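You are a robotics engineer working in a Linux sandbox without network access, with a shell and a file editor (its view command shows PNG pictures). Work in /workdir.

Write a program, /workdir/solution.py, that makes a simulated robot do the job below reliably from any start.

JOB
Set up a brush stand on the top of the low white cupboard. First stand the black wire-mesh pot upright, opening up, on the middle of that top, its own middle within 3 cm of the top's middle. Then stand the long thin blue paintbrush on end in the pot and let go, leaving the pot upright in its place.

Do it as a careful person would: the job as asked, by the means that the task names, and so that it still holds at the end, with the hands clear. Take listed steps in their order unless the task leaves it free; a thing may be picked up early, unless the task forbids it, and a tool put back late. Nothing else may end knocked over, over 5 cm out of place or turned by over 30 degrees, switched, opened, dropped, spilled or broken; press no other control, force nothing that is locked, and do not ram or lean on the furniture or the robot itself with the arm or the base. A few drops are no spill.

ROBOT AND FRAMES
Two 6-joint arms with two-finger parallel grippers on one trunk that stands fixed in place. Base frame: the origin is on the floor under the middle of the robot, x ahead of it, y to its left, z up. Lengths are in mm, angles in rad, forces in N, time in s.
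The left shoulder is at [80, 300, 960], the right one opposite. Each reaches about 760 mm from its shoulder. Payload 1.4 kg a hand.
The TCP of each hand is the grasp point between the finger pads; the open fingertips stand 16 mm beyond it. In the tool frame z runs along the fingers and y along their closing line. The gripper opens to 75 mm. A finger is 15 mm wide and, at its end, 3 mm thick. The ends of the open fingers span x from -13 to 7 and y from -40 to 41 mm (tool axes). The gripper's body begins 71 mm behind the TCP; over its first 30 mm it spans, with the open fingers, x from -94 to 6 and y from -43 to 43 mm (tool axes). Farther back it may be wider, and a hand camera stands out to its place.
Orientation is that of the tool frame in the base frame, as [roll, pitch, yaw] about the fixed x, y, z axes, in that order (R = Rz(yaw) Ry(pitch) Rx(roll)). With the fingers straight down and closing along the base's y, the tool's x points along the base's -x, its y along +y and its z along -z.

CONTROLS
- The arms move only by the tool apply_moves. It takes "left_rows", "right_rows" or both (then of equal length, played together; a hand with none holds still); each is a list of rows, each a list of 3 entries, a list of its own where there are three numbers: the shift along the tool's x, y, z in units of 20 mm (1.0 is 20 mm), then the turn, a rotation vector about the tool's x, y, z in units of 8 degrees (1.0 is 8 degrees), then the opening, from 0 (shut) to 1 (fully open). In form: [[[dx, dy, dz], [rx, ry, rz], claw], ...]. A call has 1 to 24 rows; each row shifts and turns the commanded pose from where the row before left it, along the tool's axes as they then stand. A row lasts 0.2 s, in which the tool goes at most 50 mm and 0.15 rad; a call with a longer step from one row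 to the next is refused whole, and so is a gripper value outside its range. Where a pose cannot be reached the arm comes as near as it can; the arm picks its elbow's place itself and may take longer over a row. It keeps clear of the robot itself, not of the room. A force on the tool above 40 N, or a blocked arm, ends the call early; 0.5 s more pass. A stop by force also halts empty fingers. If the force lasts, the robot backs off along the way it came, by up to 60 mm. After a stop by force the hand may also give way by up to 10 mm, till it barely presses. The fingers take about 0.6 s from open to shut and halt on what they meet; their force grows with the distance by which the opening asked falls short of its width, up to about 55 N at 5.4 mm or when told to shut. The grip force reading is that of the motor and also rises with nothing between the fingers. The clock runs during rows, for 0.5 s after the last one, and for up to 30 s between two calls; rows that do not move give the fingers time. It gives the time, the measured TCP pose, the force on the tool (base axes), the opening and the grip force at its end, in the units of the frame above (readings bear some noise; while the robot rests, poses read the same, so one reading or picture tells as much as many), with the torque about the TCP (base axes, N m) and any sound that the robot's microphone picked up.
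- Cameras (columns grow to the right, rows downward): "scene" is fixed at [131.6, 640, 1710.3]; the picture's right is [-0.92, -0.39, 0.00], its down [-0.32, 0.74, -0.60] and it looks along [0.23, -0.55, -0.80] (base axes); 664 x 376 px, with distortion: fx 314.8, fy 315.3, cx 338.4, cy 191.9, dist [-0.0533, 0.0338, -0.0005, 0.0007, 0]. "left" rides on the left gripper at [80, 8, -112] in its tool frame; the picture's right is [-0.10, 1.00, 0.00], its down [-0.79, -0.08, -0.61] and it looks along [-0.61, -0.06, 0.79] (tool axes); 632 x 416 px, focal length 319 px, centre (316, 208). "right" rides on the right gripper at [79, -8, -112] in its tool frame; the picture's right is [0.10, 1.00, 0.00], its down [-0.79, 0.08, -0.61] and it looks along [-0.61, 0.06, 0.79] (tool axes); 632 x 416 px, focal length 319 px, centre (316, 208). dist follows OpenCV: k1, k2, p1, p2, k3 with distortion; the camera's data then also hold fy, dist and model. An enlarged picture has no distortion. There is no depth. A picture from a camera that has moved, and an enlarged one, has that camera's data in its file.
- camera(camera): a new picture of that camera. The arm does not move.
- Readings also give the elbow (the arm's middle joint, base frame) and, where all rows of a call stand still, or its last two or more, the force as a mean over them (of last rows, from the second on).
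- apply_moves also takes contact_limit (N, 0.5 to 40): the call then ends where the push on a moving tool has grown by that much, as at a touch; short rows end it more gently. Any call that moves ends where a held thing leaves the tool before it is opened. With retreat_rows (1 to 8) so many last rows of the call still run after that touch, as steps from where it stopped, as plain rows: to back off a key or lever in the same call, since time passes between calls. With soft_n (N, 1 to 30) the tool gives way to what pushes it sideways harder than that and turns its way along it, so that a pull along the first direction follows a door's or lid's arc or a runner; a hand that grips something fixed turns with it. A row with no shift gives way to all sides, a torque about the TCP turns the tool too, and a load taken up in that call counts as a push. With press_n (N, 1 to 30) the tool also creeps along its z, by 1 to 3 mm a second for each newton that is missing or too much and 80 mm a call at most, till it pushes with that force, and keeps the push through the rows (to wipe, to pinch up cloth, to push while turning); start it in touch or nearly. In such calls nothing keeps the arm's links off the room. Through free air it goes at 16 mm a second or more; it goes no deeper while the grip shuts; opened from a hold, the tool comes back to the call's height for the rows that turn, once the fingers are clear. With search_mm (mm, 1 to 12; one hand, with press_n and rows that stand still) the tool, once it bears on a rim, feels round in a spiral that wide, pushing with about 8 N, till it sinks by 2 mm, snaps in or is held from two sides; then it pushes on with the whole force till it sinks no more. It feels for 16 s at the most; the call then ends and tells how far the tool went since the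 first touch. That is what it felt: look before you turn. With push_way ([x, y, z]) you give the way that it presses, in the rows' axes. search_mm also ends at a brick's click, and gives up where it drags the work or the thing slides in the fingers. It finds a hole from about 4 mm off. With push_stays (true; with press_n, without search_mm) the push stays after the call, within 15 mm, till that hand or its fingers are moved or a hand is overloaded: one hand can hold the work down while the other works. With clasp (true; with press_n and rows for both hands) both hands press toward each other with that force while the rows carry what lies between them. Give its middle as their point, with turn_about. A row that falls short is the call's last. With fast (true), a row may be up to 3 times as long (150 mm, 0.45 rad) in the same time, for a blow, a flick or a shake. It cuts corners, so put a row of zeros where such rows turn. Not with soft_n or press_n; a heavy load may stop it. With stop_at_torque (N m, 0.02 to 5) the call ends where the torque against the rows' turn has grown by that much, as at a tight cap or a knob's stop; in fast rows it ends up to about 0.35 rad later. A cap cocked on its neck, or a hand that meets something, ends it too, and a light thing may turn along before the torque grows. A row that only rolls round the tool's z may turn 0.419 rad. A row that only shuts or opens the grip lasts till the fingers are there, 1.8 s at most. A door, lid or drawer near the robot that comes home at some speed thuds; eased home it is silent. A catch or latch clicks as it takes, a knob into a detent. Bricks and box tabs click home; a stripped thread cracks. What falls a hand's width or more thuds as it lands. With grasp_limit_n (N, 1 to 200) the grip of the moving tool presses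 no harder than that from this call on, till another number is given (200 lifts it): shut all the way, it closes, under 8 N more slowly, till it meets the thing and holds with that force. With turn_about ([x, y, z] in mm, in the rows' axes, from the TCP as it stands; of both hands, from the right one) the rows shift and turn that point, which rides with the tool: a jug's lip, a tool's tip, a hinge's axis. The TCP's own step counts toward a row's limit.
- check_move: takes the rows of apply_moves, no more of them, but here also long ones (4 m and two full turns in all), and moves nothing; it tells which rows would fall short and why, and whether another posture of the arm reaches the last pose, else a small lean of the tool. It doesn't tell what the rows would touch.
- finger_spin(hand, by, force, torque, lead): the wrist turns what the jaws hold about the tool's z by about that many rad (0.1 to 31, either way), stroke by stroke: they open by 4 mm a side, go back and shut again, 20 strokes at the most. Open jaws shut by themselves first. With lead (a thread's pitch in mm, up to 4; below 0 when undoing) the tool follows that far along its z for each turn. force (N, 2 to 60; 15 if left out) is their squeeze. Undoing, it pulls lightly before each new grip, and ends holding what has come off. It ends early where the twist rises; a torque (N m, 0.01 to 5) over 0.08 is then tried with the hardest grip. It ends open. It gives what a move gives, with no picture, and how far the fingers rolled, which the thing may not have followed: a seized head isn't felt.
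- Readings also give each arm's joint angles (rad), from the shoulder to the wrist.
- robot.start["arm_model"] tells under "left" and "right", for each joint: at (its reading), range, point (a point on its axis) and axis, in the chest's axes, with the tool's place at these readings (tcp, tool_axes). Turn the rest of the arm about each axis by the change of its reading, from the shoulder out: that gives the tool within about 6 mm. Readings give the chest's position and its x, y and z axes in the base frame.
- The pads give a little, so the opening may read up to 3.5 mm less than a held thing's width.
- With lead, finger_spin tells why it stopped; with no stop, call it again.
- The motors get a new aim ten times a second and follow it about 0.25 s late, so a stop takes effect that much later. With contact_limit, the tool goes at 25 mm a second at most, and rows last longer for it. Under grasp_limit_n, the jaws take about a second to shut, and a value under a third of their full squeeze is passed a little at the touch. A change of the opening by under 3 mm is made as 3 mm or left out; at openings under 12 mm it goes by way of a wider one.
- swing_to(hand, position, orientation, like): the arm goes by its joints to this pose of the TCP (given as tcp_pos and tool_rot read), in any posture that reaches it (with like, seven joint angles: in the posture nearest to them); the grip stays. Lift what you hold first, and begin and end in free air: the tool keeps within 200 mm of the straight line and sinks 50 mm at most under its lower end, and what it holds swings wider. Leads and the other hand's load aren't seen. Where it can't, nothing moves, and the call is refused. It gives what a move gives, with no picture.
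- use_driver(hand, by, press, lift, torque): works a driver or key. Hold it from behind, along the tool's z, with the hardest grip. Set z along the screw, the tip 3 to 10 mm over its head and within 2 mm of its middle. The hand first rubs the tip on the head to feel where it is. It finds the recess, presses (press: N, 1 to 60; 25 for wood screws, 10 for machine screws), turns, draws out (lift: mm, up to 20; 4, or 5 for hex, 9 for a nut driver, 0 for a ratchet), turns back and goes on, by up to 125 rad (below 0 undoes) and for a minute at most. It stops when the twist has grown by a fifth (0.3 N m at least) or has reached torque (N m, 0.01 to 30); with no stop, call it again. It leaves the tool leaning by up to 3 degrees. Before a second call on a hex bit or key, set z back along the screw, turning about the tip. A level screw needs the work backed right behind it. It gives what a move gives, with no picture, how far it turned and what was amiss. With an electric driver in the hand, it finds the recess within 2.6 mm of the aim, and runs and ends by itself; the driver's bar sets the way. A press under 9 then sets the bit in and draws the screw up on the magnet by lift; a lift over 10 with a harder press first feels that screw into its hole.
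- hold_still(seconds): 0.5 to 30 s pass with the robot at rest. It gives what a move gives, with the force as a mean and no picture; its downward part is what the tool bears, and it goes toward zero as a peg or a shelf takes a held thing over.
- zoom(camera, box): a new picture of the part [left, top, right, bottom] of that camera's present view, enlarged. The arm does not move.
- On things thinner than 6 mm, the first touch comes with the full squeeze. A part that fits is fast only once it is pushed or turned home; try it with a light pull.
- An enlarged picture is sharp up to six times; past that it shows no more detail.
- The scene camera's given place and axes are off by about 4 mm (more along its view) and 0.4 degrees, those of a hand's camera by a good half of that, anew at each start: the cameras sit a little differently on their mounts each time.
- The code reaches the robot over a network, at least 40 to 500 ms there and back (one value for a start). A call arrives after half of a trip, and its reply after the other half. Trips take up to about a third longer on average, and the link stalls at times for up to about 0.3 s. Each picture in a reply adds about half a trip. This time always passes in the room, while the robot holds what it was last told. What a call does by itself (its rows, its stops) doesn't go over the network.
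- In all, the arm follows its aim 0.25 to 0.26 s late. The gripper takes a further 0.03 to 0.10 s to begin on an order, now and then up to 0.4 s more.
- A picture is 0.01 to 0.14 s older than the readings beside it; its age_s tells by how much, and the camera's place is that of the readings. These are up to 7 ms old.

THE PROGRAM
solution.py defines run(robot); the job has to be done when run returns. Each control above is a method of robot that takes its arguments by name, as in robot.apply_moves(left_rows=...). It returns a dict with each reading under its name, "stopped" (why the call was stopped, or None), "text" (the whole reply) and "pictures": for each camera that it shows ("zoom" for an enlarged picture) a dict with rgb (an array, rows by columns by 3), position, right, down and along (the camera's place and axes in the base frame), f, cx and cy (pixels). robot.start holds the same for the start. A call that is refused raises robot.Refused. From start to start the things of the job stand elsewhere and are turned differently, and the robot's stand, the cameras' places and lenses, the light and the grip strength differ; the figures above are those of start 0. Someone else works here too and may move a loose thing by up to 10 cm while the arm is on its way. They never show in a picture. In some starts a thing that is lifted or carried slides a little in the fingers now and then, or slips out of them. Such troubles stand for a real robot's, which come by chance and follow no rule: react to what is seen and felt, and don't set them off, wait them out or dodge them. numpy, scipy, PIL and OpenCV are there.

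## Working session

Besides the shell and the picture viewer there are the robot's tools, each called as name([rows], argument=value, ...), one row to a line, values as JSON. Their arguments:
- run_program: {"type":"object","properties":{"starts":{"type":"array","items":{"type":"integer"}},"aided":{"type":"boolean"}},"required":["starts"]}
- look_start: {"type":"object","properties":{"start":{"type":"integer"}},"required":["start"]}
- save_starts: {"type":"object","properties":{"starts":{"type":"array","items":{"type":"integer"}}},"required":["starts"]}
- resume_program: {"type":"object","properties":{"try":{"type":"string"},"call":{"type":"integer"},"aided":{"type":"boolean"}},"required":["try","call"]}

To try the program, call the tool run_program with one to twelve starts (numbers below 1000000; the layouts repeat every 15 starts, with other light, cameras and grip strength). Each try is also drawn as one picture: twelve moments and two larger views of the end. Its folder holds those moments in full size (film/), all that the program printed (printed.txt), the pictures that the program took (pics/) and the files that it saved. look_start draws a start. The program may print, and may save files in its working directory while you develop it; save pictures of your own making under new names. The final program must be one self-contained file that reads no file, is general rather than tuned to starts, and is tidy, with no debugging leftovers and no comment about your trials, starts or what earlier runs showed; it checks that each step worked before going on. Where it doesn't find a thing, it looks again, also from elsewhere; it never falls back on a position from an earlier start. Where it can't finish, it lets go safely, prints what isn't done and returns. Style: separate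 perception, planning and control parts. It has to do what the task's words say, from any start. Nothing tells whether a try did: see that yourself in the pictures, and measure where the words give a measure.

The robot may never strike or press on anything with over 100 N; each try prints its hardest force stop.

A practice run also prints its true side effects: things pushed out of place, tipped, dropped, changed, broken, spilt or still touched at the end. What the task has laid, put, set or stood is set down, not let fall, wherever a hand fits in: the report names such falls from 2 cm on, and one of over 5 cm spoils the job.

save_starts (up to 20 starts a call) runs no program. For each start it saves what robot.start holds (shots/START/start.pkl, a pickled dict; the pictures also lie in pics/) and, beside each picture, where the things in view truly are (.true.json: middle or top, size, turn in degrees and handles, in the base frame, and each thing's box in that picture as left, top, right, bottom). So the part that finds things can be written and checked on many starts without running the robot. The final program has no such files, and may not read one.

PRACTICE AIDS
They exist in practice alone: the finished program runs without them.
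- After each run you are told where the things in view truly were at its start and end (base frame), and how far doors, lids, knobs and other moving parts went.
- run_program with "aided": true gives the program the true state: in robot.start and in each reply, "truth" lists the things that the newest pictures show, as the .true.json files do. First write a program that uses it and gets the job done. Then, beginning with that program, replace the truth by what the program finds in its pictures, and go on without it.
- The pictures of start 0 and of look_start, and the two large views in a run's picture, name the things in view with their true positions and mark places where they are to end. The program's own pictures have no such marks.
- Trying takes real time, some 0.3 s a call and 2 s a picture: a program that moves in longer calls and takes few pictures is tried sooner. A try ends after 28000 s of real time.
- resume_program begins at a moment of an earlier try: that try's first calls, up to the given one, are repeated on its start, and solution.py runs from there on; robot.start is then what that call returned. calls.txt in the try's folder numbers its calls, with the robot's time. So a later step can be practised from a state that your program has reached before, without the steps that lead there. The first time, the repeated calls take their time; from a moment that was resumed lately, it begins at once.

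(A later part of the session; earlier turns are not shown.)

```bash
cd /workdir; ls; wc -l src/*; cat src/00_head.py src/10_view.py src/20_pot.py
```

```text
dev
pics
runs
shots
solution.py
src
start0
   60 src/00_head.py
  111 src/10_view.py
  141 src/20_pot.py
  117 src/30_brush.py
  272 src/40_plan.py
  150 src/50_control.py
  360 src/60_job.py
 1211 total
"""Set up a brush stand: mesh pot on the middle of the cupboard's top, paintbrush on end in it.

Lengths are in mm and angles in rad; places are in the base frame unless said otherwise.
The file has four parts: perception, planning, control, and the job that ties them together.
"""
from dataclasses import dataclass

import cv2
import numpy as np
from scipy import ndimage
from scipy.optimize import least_squares
from scipy.spatial.transform import Rotation

# Sizes of the things.
TOP_Z, TOP_LENGTH, TOP_DEPTH, DOOR_THICKNESS = 800.0, 800.0, 400.0, 20.0
POT_RADIUS, POT_HEIGHT, POT_FLOOR = 40.0, 98.0, 4.0
BRUSH_LENGTH, BRUSH_RADIUS, BRUSH_BELLY = 225.0, 4.5, 140.0
# Distances from the handle's end and the widths there: of the blue handle, of the brown bristles.
BRUSH_PROFILE = (([-1, 1, 45, 138, 165, 168], [0, 2.5, 5.5, 8.7, 6.5, 0]),
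                 ([195, 198, 206, 225], [0, 5.0, 6.5, 1.0]))
FINGERTIP = 16.0

UP = np.array([0.0, 0.0, 1.0])
FLAT = np.array([1.0, 1.0, 0.0])
deg = np.radians


def unit(v):
    return v / np.linalg.norm(v, axis=-1, keepdims=True)


def heading(angle):
    return np.array([np.cos(angle), np.sin(angle), 0.0])


def bearing(v):
    return float(np.arctan2(v[1], v[0]))


def wrap(angle):
    return (angle + np.pi) % (2 * np.pi) - np.pi


def turn(rotation_vector):
    return Rotation.from_rotvec(rotation_vector).as_matrix()


def turn_between(a, b):
    """Rotation vector, in a's own axes, that takes orientation a to b."""
    return Rotation.from_matrix(a.T @ b).as_rotvec()


def flat_distance(a, b):
    return float(np.linalg.norm((a - b) * FLAT))


def segment_distance(points, a, b):
    share = np.clip((points - a) @ (b - a) / max((b - a) @ (b - a), 1e-9), 0.0, 1.0)
    return np.linalg.norm(points - a - np.multiply.outer(share, b - a), axis=-1)


# ---------------------------------------------------------------------------------------------
# Perception
# ---------------------------------------------------------------------------------------------

class View:
    """One picture with its camera."""

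    def __init__(self, picture):
        self.rgb = np.asarray(picture["rgb"], np.float32)
        self.position = np.array(picture["position"], float)
        self.axes = Rotation.from_matrix(
            [picture["right"], picture["down"], picture["along"]]).as_matrix()
        self.focal = np.array([picture["f"], picture.get("fy", picture["f"])], float)
        self.centre = np.array([picture["cx"], picture["cy"]], float)
        self.dist = np.array(picture.get("dist", np.zeros(5)), float)
        self.size = np.array(self.rgb.shape[1::-1])
        self.grey = cv2.GaussianBlur(self.rgb.mean(axis=2), (0, 0), 0.7)
        self.white = float(np.percentile(self.grey, 85))

    def project(self, points):
        local = (points - self.position) @ self.axes.T
        xy = local[..., :2] / np.maximum(local[..., 2:], 1.0)
        if self.dist.any():
            k1, k2, p1, p2, k3 = self.dist
            x, y = xy[..., 0], xy[..., 1]
            r2 = np.minimum(x * x + y * y, 3.0)
            gain = 1 + r2 * (k1 + r2 * (k2 + r2 * k3))
            xy = np.stack([x * gain + 2 * p1 * x * y + p2 * (r2 + 2 * x * x),
                           y * gain + 2 * p2 * x * y + p1 * (r2 + 2 * y * y)], axis=-1)
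        return xy * self.focal + self.centre

    def rays(self, pixels):
        xy = (np.asarray(pixels, float) - self.centre) / self.focal
        if self.dist.any():
            xy = cv2.undistortPoints(xy.reshape(-1, 1, 2), np.eye(3), self.dist).reshape(xy.shape)
        return unit(np.concatenate([xy, np.ones_like(xy[..., :1])], axis=-1) @ self.axes)

    def on_plane(self, pixels, point, normal=UP):
        """Where the rays through these pixels meet a plane."""
        rays = self.rays(pixels)
        return self.position + rays * ((point - self.position) @ normal / (rays @ normal))[..., None]

    def pixels_per_mm(self, point):
        return self.focal[0] / max((point - self.position) @ self.axes[2], 50.0)

    def shows(self, pixels, margin=0):
        return ((pixels >= margin) & (pixels <= self.size - 1 - margin)).all(axis=-1)

    @staticmethod
    def sample(image, pixels):
        """Values of an image at these pixels; NaN outside of it."""
        return ndimage.map_coordinates(image, [pixels[..., 1], pixels[..., 0]], order=1, cval=np.nan)


@dataclass
class Top:
    """The cupboard's top; its yaw is the heading from its front edge to its back edge."""
    middle: np.ndarray
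    yaw: float

    def point(self, back, left):
        return (self.middle + np.multiply.outer(back, heading(self.yaw))
                + np.multiply.outer(left, heading(self.yaw + np.pi / 2)))

    def margin(self, points):
        """How far the points lie inside of the top's edges."""
        offset = points - self.middle
        return np.minimum(TOP_DEPTH / 2 - abs(offset @ heading(self.yaw)),
                          TOP_LENGTH / 2 - abs(offset @ heading(self.yaw + np.pi / 2)))

    def grid(self, step):
        back, left = np.meshgrid(np.arange(-TOP_DEPTH / 2, TOP_DEPTH / 2, step),
                                 np.arange(-TOP_LENGTH / 2, TOP_LENGTH / 2, step))
        return self.point(back.ravel(), left.ravel())


def find_top(view):
    """Match the outline of the top, which is brighter than all round it, in a view from above."""
    step = 2.0
    depth, length = round((TOP_DEPTH + DOOR_THICKNESS) / step), round(TOP_LENGTH / step)
    backs, lefts = np.arange(100.0, 1000.0, step), np.arange(-800.0, 800.0, step)
    log_grey = np.log(view.grey + 8)

    def match(yaw):
        frame = Top(UP * TOP_Z, yaw)
        plan = view.sample(log_grey, view.project(frame.point(*np.meshgrid(backs, lefts, indexing="ij"))))
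        sums = []
        for axis, span in ((0, length), (1, depth)):
            rise = np.nan_to_num(ndimage.gaussian_filter1d(plan, 1.5, axis=axis, order=1))
            rise = 0.6 * np.tanh(rise / 0.02) + 0.4 * np.tanh(rise / 0.08)
            sums.append(np.cumsum(rise, axis=1 - axis))
        across = sums[0][:, length:] - sums[0][:, :-length]
        along = sums[1][depth:] - sums[1][:-depth]
        score = (across[:-depth] - across[depth:]) / length + (along[:, :-length] - along[:, length:]) / depth
        score = ndimage.gaussian_filter(score, 1.0)
        i, j = np.unravel_index(score.argmax(), score.shape)
        middle = frame.point(backs[i] + DOOR_THICKNESS + TOP_DEPTH / 2, lefts[j] + TOP_LENGTH / 2)
        return score[i, j] / 4, Top(middle, yaw)

    _, rough = max((match(yaw) for yaw in deg(np.arange(-15, 15.1, 1.5))), key=lambda m: m[0])
    score, top = max((match(rough.yaw + d) for d in deg([-0.8, -0.4, 0, 0.4, 0.8])), key=lambda m: m[0])
    return top if score > 0.3 else None


def find_clutter(view, top):
    """Places on the top that something darker stands on or hides."""
    places = top.grid(10.0)
    grey = view.sample(view.grey, view.project(places))
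    return places[np.nan_to_num(grey, nan=np.inf) < 0.55 * np.nanmedian(grey)]


@dataclass
class Pot:
    foot: np.ndarray
    axis: np.ndarray
    score: float = 1.0

    @property
    def mouth(self):
        return self.foot + self.axis * POT_HEIGHT

    @property
    def middle(self):
        return self.foot + self.axis * POT_HEIGHT / 2


def pot_outline(feet, axis, eye, count):
    """Points on the outline of pots as the eye sees them: foot arc, rim arc and the two sides.

    Returns the points, the outline's direction at them and the way out of the pot, each as
    an array of pots by 3 * count points.
    """
    sight = eye - feet
    height = sight @ axis
    toward = sight - height[:, None] * axis
    limit = np.arccos(np.minimum(POT_RADIUS / np.linalg.norm(toward, axis=1), 0.99))[:, None]
    toward = unit(toward)
    span = np.linspace(-1, 1, count)
    sides = np.repeat([-1.0, 1.0], count // 2)
    rim = np.where(height[:, None] > POT_HEIGHT, np.pi + span * (np.pi - limit), span * limit)
    angles = np.hstack([span * limit, rim, sides * limit])[..., None]
    wall = np.tile(np.linspace(0.3, 0.7, count // 2) * POT_HEIGHT, 2)
    levels = np.r_[np.zeros(count), np.full(count, POT_HEIGHT), wall][:, None]
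    radii = np.repeat([POT_RADIUS, POT_RADIUS, POT_RADIUS - 1.5], count)[:, None]
    ends = np.repeat([-1.0, 1.0, 0.0], count)[:, None]
    radial = np.cos(angles) * toward[:, None] + np.sin(angles) * np.cross(axis, toward)[:, None]
    points = feet[:, None] + (radii - 0.7 * abs(ends)) * radial + (levels - 0.7 * ends) * axis
    tangents = np.where(ends == 0, axis, np.cross(axis, radial))
    outward = unit(np.cross(tangents, points - eye))
    outward *= np.sign(np.sum(outward * (radial + ends * axis), axis=-1, keepdims=True))
    return points + 0.8 * abs(ends) * outward, tangents, outward


def search_pot(view, feet, step, keep):
    """The few of these places at which an upright pot best explains the picture."""
    reach = view.pixels_per_mm(feet.mean(axis=0)) * step
    kernel = np.ones((2 * int(reach / 2) + 1,) * 2, np.uint8)
    darkest = np.log(cv2.erode(view.grey, kernel) + 8)
    smooth = np.log(cv2.GaussianBlur(view.grey, (0, 0), max(reach / 4, 0.3)) + 8)
    scores = []
    for chunk in np.array_split(feet, len(feet) // 4000 + 1):
        points, _, outward = pot_outline(chunk, UP, view.position, 14)
        inner = view.sample(darkest, view.project(points - 2.0 * outward))
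        outer = view.sample(smooth, view.project(points + (step + 1.5) * outward))
        contrast = np.nan_to_num(np.clip(outer - inner, -0.2, 1.0)).reshape(-1, 3, 14).mean(axis=2)
        scores.append(contrast @ [1.0, 1.0, 0.6] + contrast[:, :2].min(axis=1))
    scores = np.concatenate(scores)
    best = []
    for _ in range(keep):
        best.append(feet[scores.argmax()])
        scores[np.linalg.norm(feet - best[-1], axis=1) < 4 * step] = -np.inf
    return best


def outline_edges(view, pot, reach):
    """Look across the pot's outline, so many pixels each way, for the step from dark to bright."""
    points, tangents, outward = (a[0] for a in pot_outline(pot.foot[None], pot.axis, view.position, 40))
    pixels = view.project(points)
    along = unit(view.project(points + tangents) - pixels)
    normals = along[:, ::-1] * [1, -1]
    normals *= np.sign(np.sum(normals * (view.project(points + outward) - pixels), axis=1))[:, None]
    width = max(1.5 * view.pixels_per_mm(pot.middle), 1.5)
    pad = int(2 * width + 1)
    offsets = np.arange(-2 * int(reach) - pad, 2 * int(reach) + pad + 1) / 2
    grid = (pixels[:, None, None] + offsets[:, None, None] * normals[:, None, None]
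            + np.linspace(-width, width, 5)[:, None] * along[:, None, None])
    profile = view.sample(view.grey, grid).mean(axis=2)
    mean = ndimage.uniform_filter1d(np.nan_to_num(profile), pad, axis=1)
    outer, inner = (np.roll(mean, s * (pad // 2 + 1), axis=1)[:, pad:-pad] for s in (-1, 1))
    rise = ndimage.gaussian_filter1d(np.nan_to_num(profile), 2.0, axis=1, order=1)[:, pad:-pad]
    offsets = offsets[pad:-pad]
    pick = (np.maximum(rise, 0) * np.maximum(outer - inner, 0) * np.exp(-(offsets / reach) ** 2)).argmax(axis=1)
    rows = np.arange(len(pick))
    seen = np.isfinite(profile).all(axis=1) & (outer.max(axis=1) > 0.3 * view.white)
    found = seen & (inner[rows, pick] < 0.8 * outer[rows, pick])
    return pixels + offsets[pick, None] * normals, normals, seen, found


def fit_pot(view, pot, height_slack, tilt_slack):
    """Refine a pot's pose on its outline. The slacks tell how far its height and lean may be off.

    Its score is the share of the outline in view that the picture bears out.
    """
    def posed(x):
        return Pot(pot.mouth + x[:3] - POT_HEIGHT * (axis := turn([*x[3:], 0]) @ pot.axis), axis)

    def misses(x):
        guess = posed(x)
        points = pot_outline(guess.foot[None], guess.axis, view.position, 40)[0][0]
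        return np.sum((view.project(points) - edges) * normals, axis=1)

    def residuals(x):
        miss = misses(x)[found] / noise
        return np.r_[np.sign(miss) * np.sqrt(np.log1p(miss ** 2)), x[2] / height_slack, x[3:] / tilt_slack]

    scale = view.pixels_per_mm(pot.middle)
    x = np.zeros(5)
    for reach in (7.0, 5.0, 3.5, 2.0, 2.0):
        noise = max(0.25 * reach * scale, 0.5)
        edges, normals, seen, found = outline_edges(view, posed(x), max(reach * scale, 2.0))
        if found.sum() < 20:
            return Pot(pot.foot, pot.axis, 0.0)
        x = least_squares(residuals, x, x_scale=[1, 1, 1, 0.02, 0.02], max_nfev=15).x
    fitted = posed(x)
    agree = found & (abs(misses(x)) < max(1.2 * scale, 0.8))
    fitted.score = agree.sum() / max(seen.sum(), 50)
    return fitted


def find_pot(view, feet, step, height_slack=12.0, tilt_slack=0.05, least_score=0.8):
    """The upright pot near one of these places, or None."""
    fits = [fit_pot(view, Pot(foot, UP), height_slack, tilt_slack) for foot in search_pot(view, feet, step, 3)]
    best = max(fits, key=lambda pot: pot.score)
    print("   pot", np.round(best.foot, 1), np.degrees(best.axis[:2]).round(1), [round(float(f.score), 2) for f in fits])  # DEV
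    return best if best.score >= least_score else None


def find_pot_by_hand(view, foot, radius):
    """As a hand's camera sees it, whose height and lean are less sure than the scene camera's."""
    step = 4.0 if radius < 80 else 5.0
    return find_pot(view, places_round(foot, radius, np.arange(-30.0, 31.0, step + 1), step), step)


def find_pot_in_scene(view, feet, least_score):
    return find_pot(view, feet, 4.0, 0.3, 0.003, least_score)


def places_round(point, radius, heights, step):
    side = np.arange(-radius, radius + 1, step)
    offsets = np.stack(np.meshgrid(side, side, heights), axis=-1).reshape(-1, 3)
    return point + offsets[np.hypot(offsets[:, 0], offsets[:, 1]) <= radius]
```

```bash
cd /workdir; cat src/30_brush.py src/40_plan.py
```

```text
@dataclass
class Brush:
    """A brush by the end of its handle and the direction from there to its bristles."""
    end: np.ndarray
    axis: np.ndarray

    def at(self, distance):
        return self.end + np.multiply.outer(distance, self.axis)

    @property
    def middle(self):
        return self.at(BRUSH_LENGTH / 2)

    def distance(self, points):
        return segment_distance(points, self.end, self.at(BRUSH_LENGTH))


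def tints(view):
    """How blue and how brown each pixel is, with the light's own colour taken out."""
    light = np.median(view.rgb[view.grey >= 0.6 * view.white], axis=0)
    red, green, blue = cv2.GaussianBlur(view.rgb / (light + 1e-3), (0, 0), 0.7).transpose(2, 0, 1)
    level = red + blue + 0.25
    return (blue - red) / level, np.minimum(red - blue, 3 * (green - blue)) / level


def blue_line(view, blue, point, normal, radius):
    """The line in a plane, near the point, along which most blue pixels lie; or None."""
    pixels = np.argwhere(blue > 0.1)[:, ::-1]
    if len(pixels) < 12:
        return None
    points = view.on_plane(pixels, point, normal)
    points = points[np.linalg.norm(points - point, axis=1) < radius]
    if len(points) < 12:
        return None
    pairs = points[np.random.default_rng(0).integers(len(points), size=(300, 2))]
    pairs = pairs[np.linalg.norm(pairs[:, 0] - pairs[:, 1], axis=1) > 25.0]
    if not len(pairs):
        return None

    def near(centre, direction):
        return np.linalg.norm(np.cross(points - centre, direction), axis=1) < 1.5 * BRUSH_RADIUS

    centre, direction = max(((a, unit(b - a)) for a, b in pairs), key=lambda line: near(*line).sum())
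    for _ in range(3):
        close = points[near(centre, direction)]
        centre = close.mean(axis=0)
        direction = np.linalg.svd(close - centre, full_matrices=False)[2][0]
    return centre, direction


def find_brush(view, point, normal, radius, depth_slack=0.0):
    """The brush in the plane through the point, within the radius of it; or None.

    Its line comes from the blue pixels. Its place on the line, the way it points and, within
    the slack, its distance come from the widths of the handle and the bristles along the line.
    """
    blue, brown = tints(view)
    line = blue_line(view, blue, point, normal, radius)
    if line is None:
        return None
    centre, direction = line
    along, across = np.arange(-BRUSH_LENGTH, BRUSH_LENGTH + 1), np.arange(-8, 8.1, 0.5)
    strip = view.project(centre + along[:, None, None] * direction
                         + across[:, None] * np.cross(normal, direction))
    cover = np.nan_to_num([np.clip((view.sample(tint, strip) - 0.05) / 0.2, 0, 1) for tint in (blue, brown)])
    widths = 0.5 * np.maximum(cover - cover[..., [0, -1]].max(axis=2, keepdims=True), 0).sum(axis=2)
    lit = np.nan_to_num(view.sample(view.grey, strip)).mean(axis=1) > 0.35 * view.white
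    seen = view.shows(strip[:, len(across) // 2], 1) & (lit | (widths.max(axis=0) > 1.5))
    measured = np.sqrt(widths) * seen
    if (widths[0] > 1).sum() < 45:
        return None

    distance = abs((centre - view.position) @ normal)
    ends = np.arange(-BRUSH_LENGTH, 30.0)

    def match(sign, depth_error):
        scale = 1 + depth_error / distance
        places = (sign * along - ends[:, None]) / scale
        model = np.sqrt([np.interp(places, *profile, left=0, right=0) for profile in BRUSH_PROFILE]) * seen
        fit = np.einsum("cen,cn->e", model, measured) / np.sqrt(
            np.einsum("cen,cen->e", model, model) * np.sum(measured ** 2) + 1e-6)
        end = centre + sign * ends[fit.argmax()] * direction
        return (fit.max() - 0.002 * (depth_error / max(depth_slack, 1.0)) ** 2,
                Brush(view.position + (end - view.position) / scale, sign * direction))

    errors = np.arange(-2 * depth_slack, 2 * depth_slack + 1, 2.0)
    score, brush = max((match(sign, error) for sign in (1, -1) for error in errors), key=lambda m: m[0])
    print("   brush", brush.middle.round(1), brush.axis.round(2), round(score, 3), (widths > 1).sum(axis=1), "depth", round((brush.end - point) @ normal, 1))  # DEV
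    return brush if score > 0.8 else None


def brush_sighting(view, pot):
    """Where a blue line passes the pot's mouth and its floor, across the line of sight; or None.

    Gives the normal of the plane that holds the line and the camera, and that plane's distances
    from the middle of the mouth and of the floor.
    """
    facing = unit((view.position - pot.mouth) * FLAT)
    line = blue_line(view, tints(view)[0], pot.mouth, facing, 110.0)
    if line is None:
        return None
    centre, direction = line
    normal = unit(np.cross(direction, centre - view.position))
    offsets = (centre - np.array([pot.mouth, pot.foot])) @ normal
    return (normal, offsets) if (abs(offsets) < POT_RADIUS + 10).all() else None


def brush_is_inside(sighting, other):
    """Whether two sightings from different sides agree on a brush that stands in the pot."""
    if sighting is None or other is None:
        return False
    normals, offsets = zip(sighting, other)
    places = np.linalg.lstsq(np.array(normals)[:, :2], np.array(offsets), rcond=0.15)[0]
    print("   inside", places.T.round(1).tolist())  # DEV
    return bool((np.linalg.norm(places, axis=0) < POT_RADIUS + np.array([8.0, 20.0])).all())


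# ---------------------------------------------------------------------------------------------
# Planning
# ---------------------------------------------------------------------------------------------

TRAVEL_Z = TOP_Z + POT_HEIGHT + 50.0
POT_HOVER, POT_LIFT, BRUSH_HOVER = 40.0, 24.0, 45.0
PINCH_OFFSET, PINCH_DEPTH = 36.0, 4.0
HAND_CAMERA = np.array([80.0, 0.0, -112.0])


@dataclass
class Pose:
    position: np.ndarray
    axes: np.ndarray

    def shifted(self, offset):
        return Pose(self.position + offset, self.axes)

    def place(self, points):
        """From the tool frame to the base frame."""
        return self.position + points @ self.axes.T

    def carrying(self, held):
        return Brush(self.place(held.end), self.axes @ held.axis)

    def holding(self, brush):
        """The brush in the tool frame."""
        return Brush(self.axes.T @ (brush.end - self.position), self.axes.T @ brush.axis)


def tool_axes(azimuth, tilt):
    """Fingers raised by the tilt from straight down toward the azimuth, closing across it."""
    return turn(UP * azimuth) @ turn([0, -tilt, 0]) @ np.diag([-1.0, 1.0, -1.0])


class Kinematics:
    """One arm's joints and reach."""

    def __init__(self, start, side):
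        model = start["arm_model"][side]
        origin, chest = np.array(start["chest position"]), np.array(start["chest axes"])
        self.moving = np.linalg.norm(model["axis"], axis=1) > 0
        self.home = np.array(model["at"])[self.moving]
        self.limits = np.array(model["range"])[self.moving].T
        self.pivots = origin + np.array(model["point"])[self.moving] @ chest
        self.directions = unit(np.array(model["axis"])[self.moving] @ chest)
        self.tool = Pose(origin + np.array(model["tcp"]) @ chest,
                         Rotation.from_matrix((np.array(model["tool_axes"]) @ chest).T).as_matrix())
        self.base = self.pivots[0] * FLAT

    def forward(self, joints):
        """The tool's pose, and each joint's pivot and direction."""
        rotation, shift, pivots, directions = np.eye(3), np.zeros(3), [], []
        steps = turn(self.directions * (joints - self.home)[:, None])
        for pivot, direction, step in zip(self.pivots, self.directions, steps):
            pivots.append(rotation @ pivot + shift)
            directions.append(rotation @ direction)
            shift = shift + rotation @ (pivot - step @ pivot)
            rotation = rotation @ step
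        pose = Pose(rotation @ self.tool.position + shift, rotation @ self.tool.axes)
        return pose, np.array(pivots), np.array(directions)

    def solve(self, pose, seed=None, margin=0.0):
        """Joint angles for the pose, or as near to it as they go, and by how much they miss it."""
        joints = (self.home if seed is None else seed).copy()
        for _ in range(60):
            reached, pivots, directions = self.forward(joints)
            miss = np.r_[pose.position - reached.position,
                         200 * reached.axes @ turn_between(reached.axes, pose.axes)]
            if np.linalg.norm(miss) < 0.05:
                break
            jacobian = np.hstack([np.cross(directions, reached.position - pivots), 200 * directions])
            step = np.linalg.solve(jacobian @ jacobian.T + 100 * np.eye(len(joints)), jacobian @ miss)
            joints = np.clip(joints + step * min(1.0, 0.3 / abs(step).max()),
                             self.limits[0] + margin, self.limits[1] - margin)
        return joints, float(np.linalg.norm(miss))

    def reaches(self, *poses):
        """With room to spare: the soft arm must be sent somewhat beyond where it is to go."""
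        return all(np.linalg.norm(pose.place(HAND_CAMERA) - self.pivots[1]) > 110.0
                   and self.solve(pose.shifted(10.0 * (self.outward(pose.position) + UP)), margin=deg(6))[1] < 1.0
                   for pose in poses)

    def first_reached(self, poses):
        return next((pose for pose in poses if self.reaches(pose)), None)

    def azimuth(self, point):
        return bearing(point - self.base)

    def outward(self, point):
        return heading(self.azimuth(point))

    def polar(self, azimuth, radius, z, tilt):
        return Pose(self.base + radius * heading(azimuth) + z * UP, tool_axes(azimuth, tilt))


def rest_pose(arm):
    return arm.polar(0.0, 240.0, TRAVEL_Z + 20.0, deg(10))


def folded_pose(arm, azimuth):
    """Drawn in so far that the arm can swing round without sweeping over the cupboard."""
    return arm.polar(azimuth, 200.0, 1050.0, deg(35))


def look_pose(arm, place):
    """From where the hand's camera sees all of a pot at this place, or None."""
    return arm.first_reached(
        Pose(place * FLAT - (50.0 + 2.3 * tilt) * arm.outward(place) + UP * (TRAVEL_Z + 20.0),
             tool_axes(arm.azimuth(place), deg(tilt))) for tilt in (35, 25, 15, 45, 5, 55))


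def watch_pose(arm, place):
    """From where the other hand's camera sees both the pot and a brush held over it."""
    azimuth = arm.azimuth(place - np.array([0.0, 60.0, 0.0]))
    return Pose(place * FLAT - 200.0 * heading(azimuth) + UP * (TOP_Z + 320.0), tool_axes(azimuth, deg(30)))


def raised_pose(arm, pose):
    """Over this pose at the height for travel, tilted outward and drawn in as the reach needs."""
    outward = arm.outward(pose.position)
    position = pose.position * FLAT + UP * max(TRAVEL_Z, pose.position[2])
    return arm.first_reached(Pose(position - back * outward, turn(deg(tilt) * np.cross(outward, UP)) @ pose.axes)
                             for back in (0.0, 30.0, 60.0) for tilt in (0, 8, 16, 24)) or Pose(position, pose.axes)


def pinch_pose(arm, pot, tilt):
    """One finger in the pot and one outside, on the rim at the arm's right."""
    azimuth = arm.azimuth(pot.mouth)
    return Pose(pot.mouth - PINCH_OFFSET * heading(azimuth + np.pi / 2) - PINCH_DEPTH * pot.axis,
                tool_axes(azimuth, tilt))


def plan_pinch_tilt(arm, pot, shift):
    """The steepest hand with which the arm reaches the pot both here and shifted, or None."""
    for tilt in deg(np.arange(46, 71, 4)):
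        pinches = [pinch_pose(arm, Pot(pot.foot + offset, UP), tilt) for offset in (0.0, shift)]
        if arm.reaches(*pinches, *(pinch.shifted(UP * (POT_HOVER + 5.0)) for pinch in pinches)):
            return tilt
    return None


def hand_is_clear(pose, pot):
    """Whether the half-open hand at this pose keeps off the pot."""
    slices = [(-13, 7, 22, 16), (-40, 7, 32, -13), (-67, 7, 42, -42), (-94, 7, 55, -71), (-94, 95, 55, -100)]
    points = pose.place(np.array([[x, y, z] for low, high, half, z in slices
                                  for x in np.linspace(low, high, 7) for y in np.linspace(-half, half, 5)]))
    beside = np.linalg.norm((points - pot.foot) * FLAT, axis=1) > POT_RADIUS + 18.0
    return bool((beside | (points[:, 2] > TOP_Z + POT_HEIGHT + 10.0)).all())


@dataclass
class Grasp:
    """A way to take the lying brush: so far from its handle's end, with the hand so tilted.

    With sense 1 the handle lies on the camera's side, which puts it down when the hand comes level.
    """
    distance: float
    tilt: float
    sense: int

    def pose(self, arm, brush):
        point = brush.at(self.distance)
        fingers = tool_axes(arm.azimuth(point), self.tilt)[:, 2]
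        closing = unit(np.cross(self.sense * brush.axis, fingers))
        return Pose(point - (FINGERTIP - BRUSH_RADIUS) * fingers,
                    np.column_stack([np.cross(closing, fingers), closing, fingers]))

    def works(self, arm, brush, pot):
        pose = self.pose(arm, brush)
        return hand_is_clear(pose, pot) and arm.reaches(pose.shifted(UP * BRUSH_HOVER), pose)


def upright_pose(arm, held, end, lean):
    """The pose that puts the held brush's end there, leaning so much away from the arm."""
    axes = tool_axes(arm.azimuth(end), np.pi / 2 - lean + np.arctan2(held.axis[2], -held.axis[0]))
    return Pose(end - axes @ held.end, axes)


@dataclass
class Insertion:
    """The poses by which the held brush goes into the pot."""
    before: Pose
    over: Pose
    inside: Pose
    standing: Pose


def plan_insertion(arm, held, pot):
    """Enter nearly upright, then lean the brush the way that it will rest; None if out of reach."""
    outward, floor = arm.outward(pot.mouth), pot.mouth - UP * (POT_HEIGHT - POT_FLOOR)
    if held.end[0] < POT_HEIGHT + 15.0 or abs(np.arctan2(held.axis[2], -held.axis[0])) > deg(35):
        return None
    for entry in deg([10, 5, 0, -5]):
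        before, over = (upright_pose(arm, held, pot.mouth + 35.0 * UP - back * outward, entry) for back in (90, 0))
        if not arm.reaches(over, before):
            continue
        for lean in deg([26, 22, 18, 14, 10, 5]):
            back = outward * np.tan(lean) * 42.0
            inside = upright_pose(arm, held, pot.mouth - 35.0 * UP - back / 4, (entry + lean) / 2)
            standing = upright_pose(arm, held, floor - back, lean)
            over_rim = standing.place(np.array([7.0, 0.0, FINGERTIP]))[2] - pot.mouth[2]
            if over_rim > 15.0 and standing.axes[2, 2] < 0.1 and arm.reaches(standing, inside):
                return Insertion(before, over, inside, standing)
    return None


def plan_direct_grasp(arm, brush, pot):
    """A grasp from which the brush can go straight into the pot, or None."""
    for tilt in deg(np.arange(0, 21, 5)):
        for distance in BRUSH_BELLY + np.array([0.0, -8.0, 10.0]):
            grasp = Grasp(distance, tilt, 1)
            if grasp.works(arm, brush, pot) and plan_insertion(arm, grasp.pose(arm, brush).holding(brush), pot):
                return grasp
    return None


def plan_any_grasp(arm, brush, pot, top):
    """A grasp that will do for laying the brush elsewhere, or None."""
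    grasps = [Grasp(distance, deg(tilt), sense) for distance in (120.0, 145.0, 90.0, 60.0, 175.0, 35.0)
              for tilt in range(0, 46, 5) for sense in (1, -1) if top.margin(brush.at(distance)) > -10.0]
    grasps.sort(key=lambda grasp: grasp.tilt + abs(grasp.distance - 120.0) / 200.0)
    return next((grasp for grasp in grasps if grasp.works(arm, brush, pot)), None)


def plan_laying(arm, held, near, pot, top, clutter):
    """A pose that lays the held brush on a free, handy part of the top near a place; or None."""
    sense = 1 if held.axis[0] < 0 else -1
    level = turn([0, -np.arctan2(sense * held.axis[2], -sense * held.axis[0]), 0])
    options = []
    for middle in top.grid(40.0) + UP * BRUSH_RADIUS:
        for roll in deg([-90, -45, 0, 45, 90]):
            axis = heading(arm.azimuth(middle) + roll)
            brush = Brush(middle - axis * BRUSH_LENGTH / 2, axis)
            if (top.margin(brush.at(np.array([0.0, BRUSH_LENGTH]))).min() > 25.0
                    and brush.distance(np.array([top.middle, pot.foot])).min() > POT_RADIUS + 50.0
                    and flat_distance(middle, arm.base) < 430.0):
                crowding = np.sum(brush.distance(clutter) < 30.0)
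                options.append((flat_distance(middle, near) + 20.0 * crowding, brush))
    for _, brush in sorted(options, key=lambda option: option[0]):
        axes = tool_axes(bearing(sense * brush.axis), 0.0) @ level
        pose = Pose(brush.end - axes @ held.end, axes)
        if (hand_is_clear(pose, pot) and arm.reaches(pose, pose.shifted(UP * BRUSH_HOVER))
                and Grasp(BRUSH_BELLY, deg(5), 1).works(arm, brush, pot)):
            return pose
    return None


def poses_between(start, goal, step):
    """Poses along the straight line from start to goal, at most a step apart."""
    shift, rotation = goal.position - start.position, turn_between(start.axes, goal.axes)
    count = int(max(np.linalg.norm(shift), 300.0 * np.linalg.norm(rotation)) / step) + 1
    return [Pose(start.position + share * shift, start.axes @ turn(share * rotation))
            for share in np.linspace(0, 1, count + 1)]


def line_path(arm, joints, goal, step):
    """Joint angles that take the tool along a straight line."""
    path = [joints]
    for pose in poses_between(arm.forward(joints)[0], goal, step)[1:]:
        path.append(arm.solve(pose, path[-1], deg(1.5))[0])
    return path


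def joint_path(arm, joints, goal):
    """Joint angles that all turn evenly, so that the wrist never winds past its stops."""
    last = arm.solve(goal, margin=deg(1.5))[0]
    length = np.linalg.norm(goal.position - arm.forward(joints)[0].position)
    count = int(max(length / 25.0, abs(last - joints).max() / 0.1)) + 2
    return list(np.linspace(joints, last, count + 1))
```

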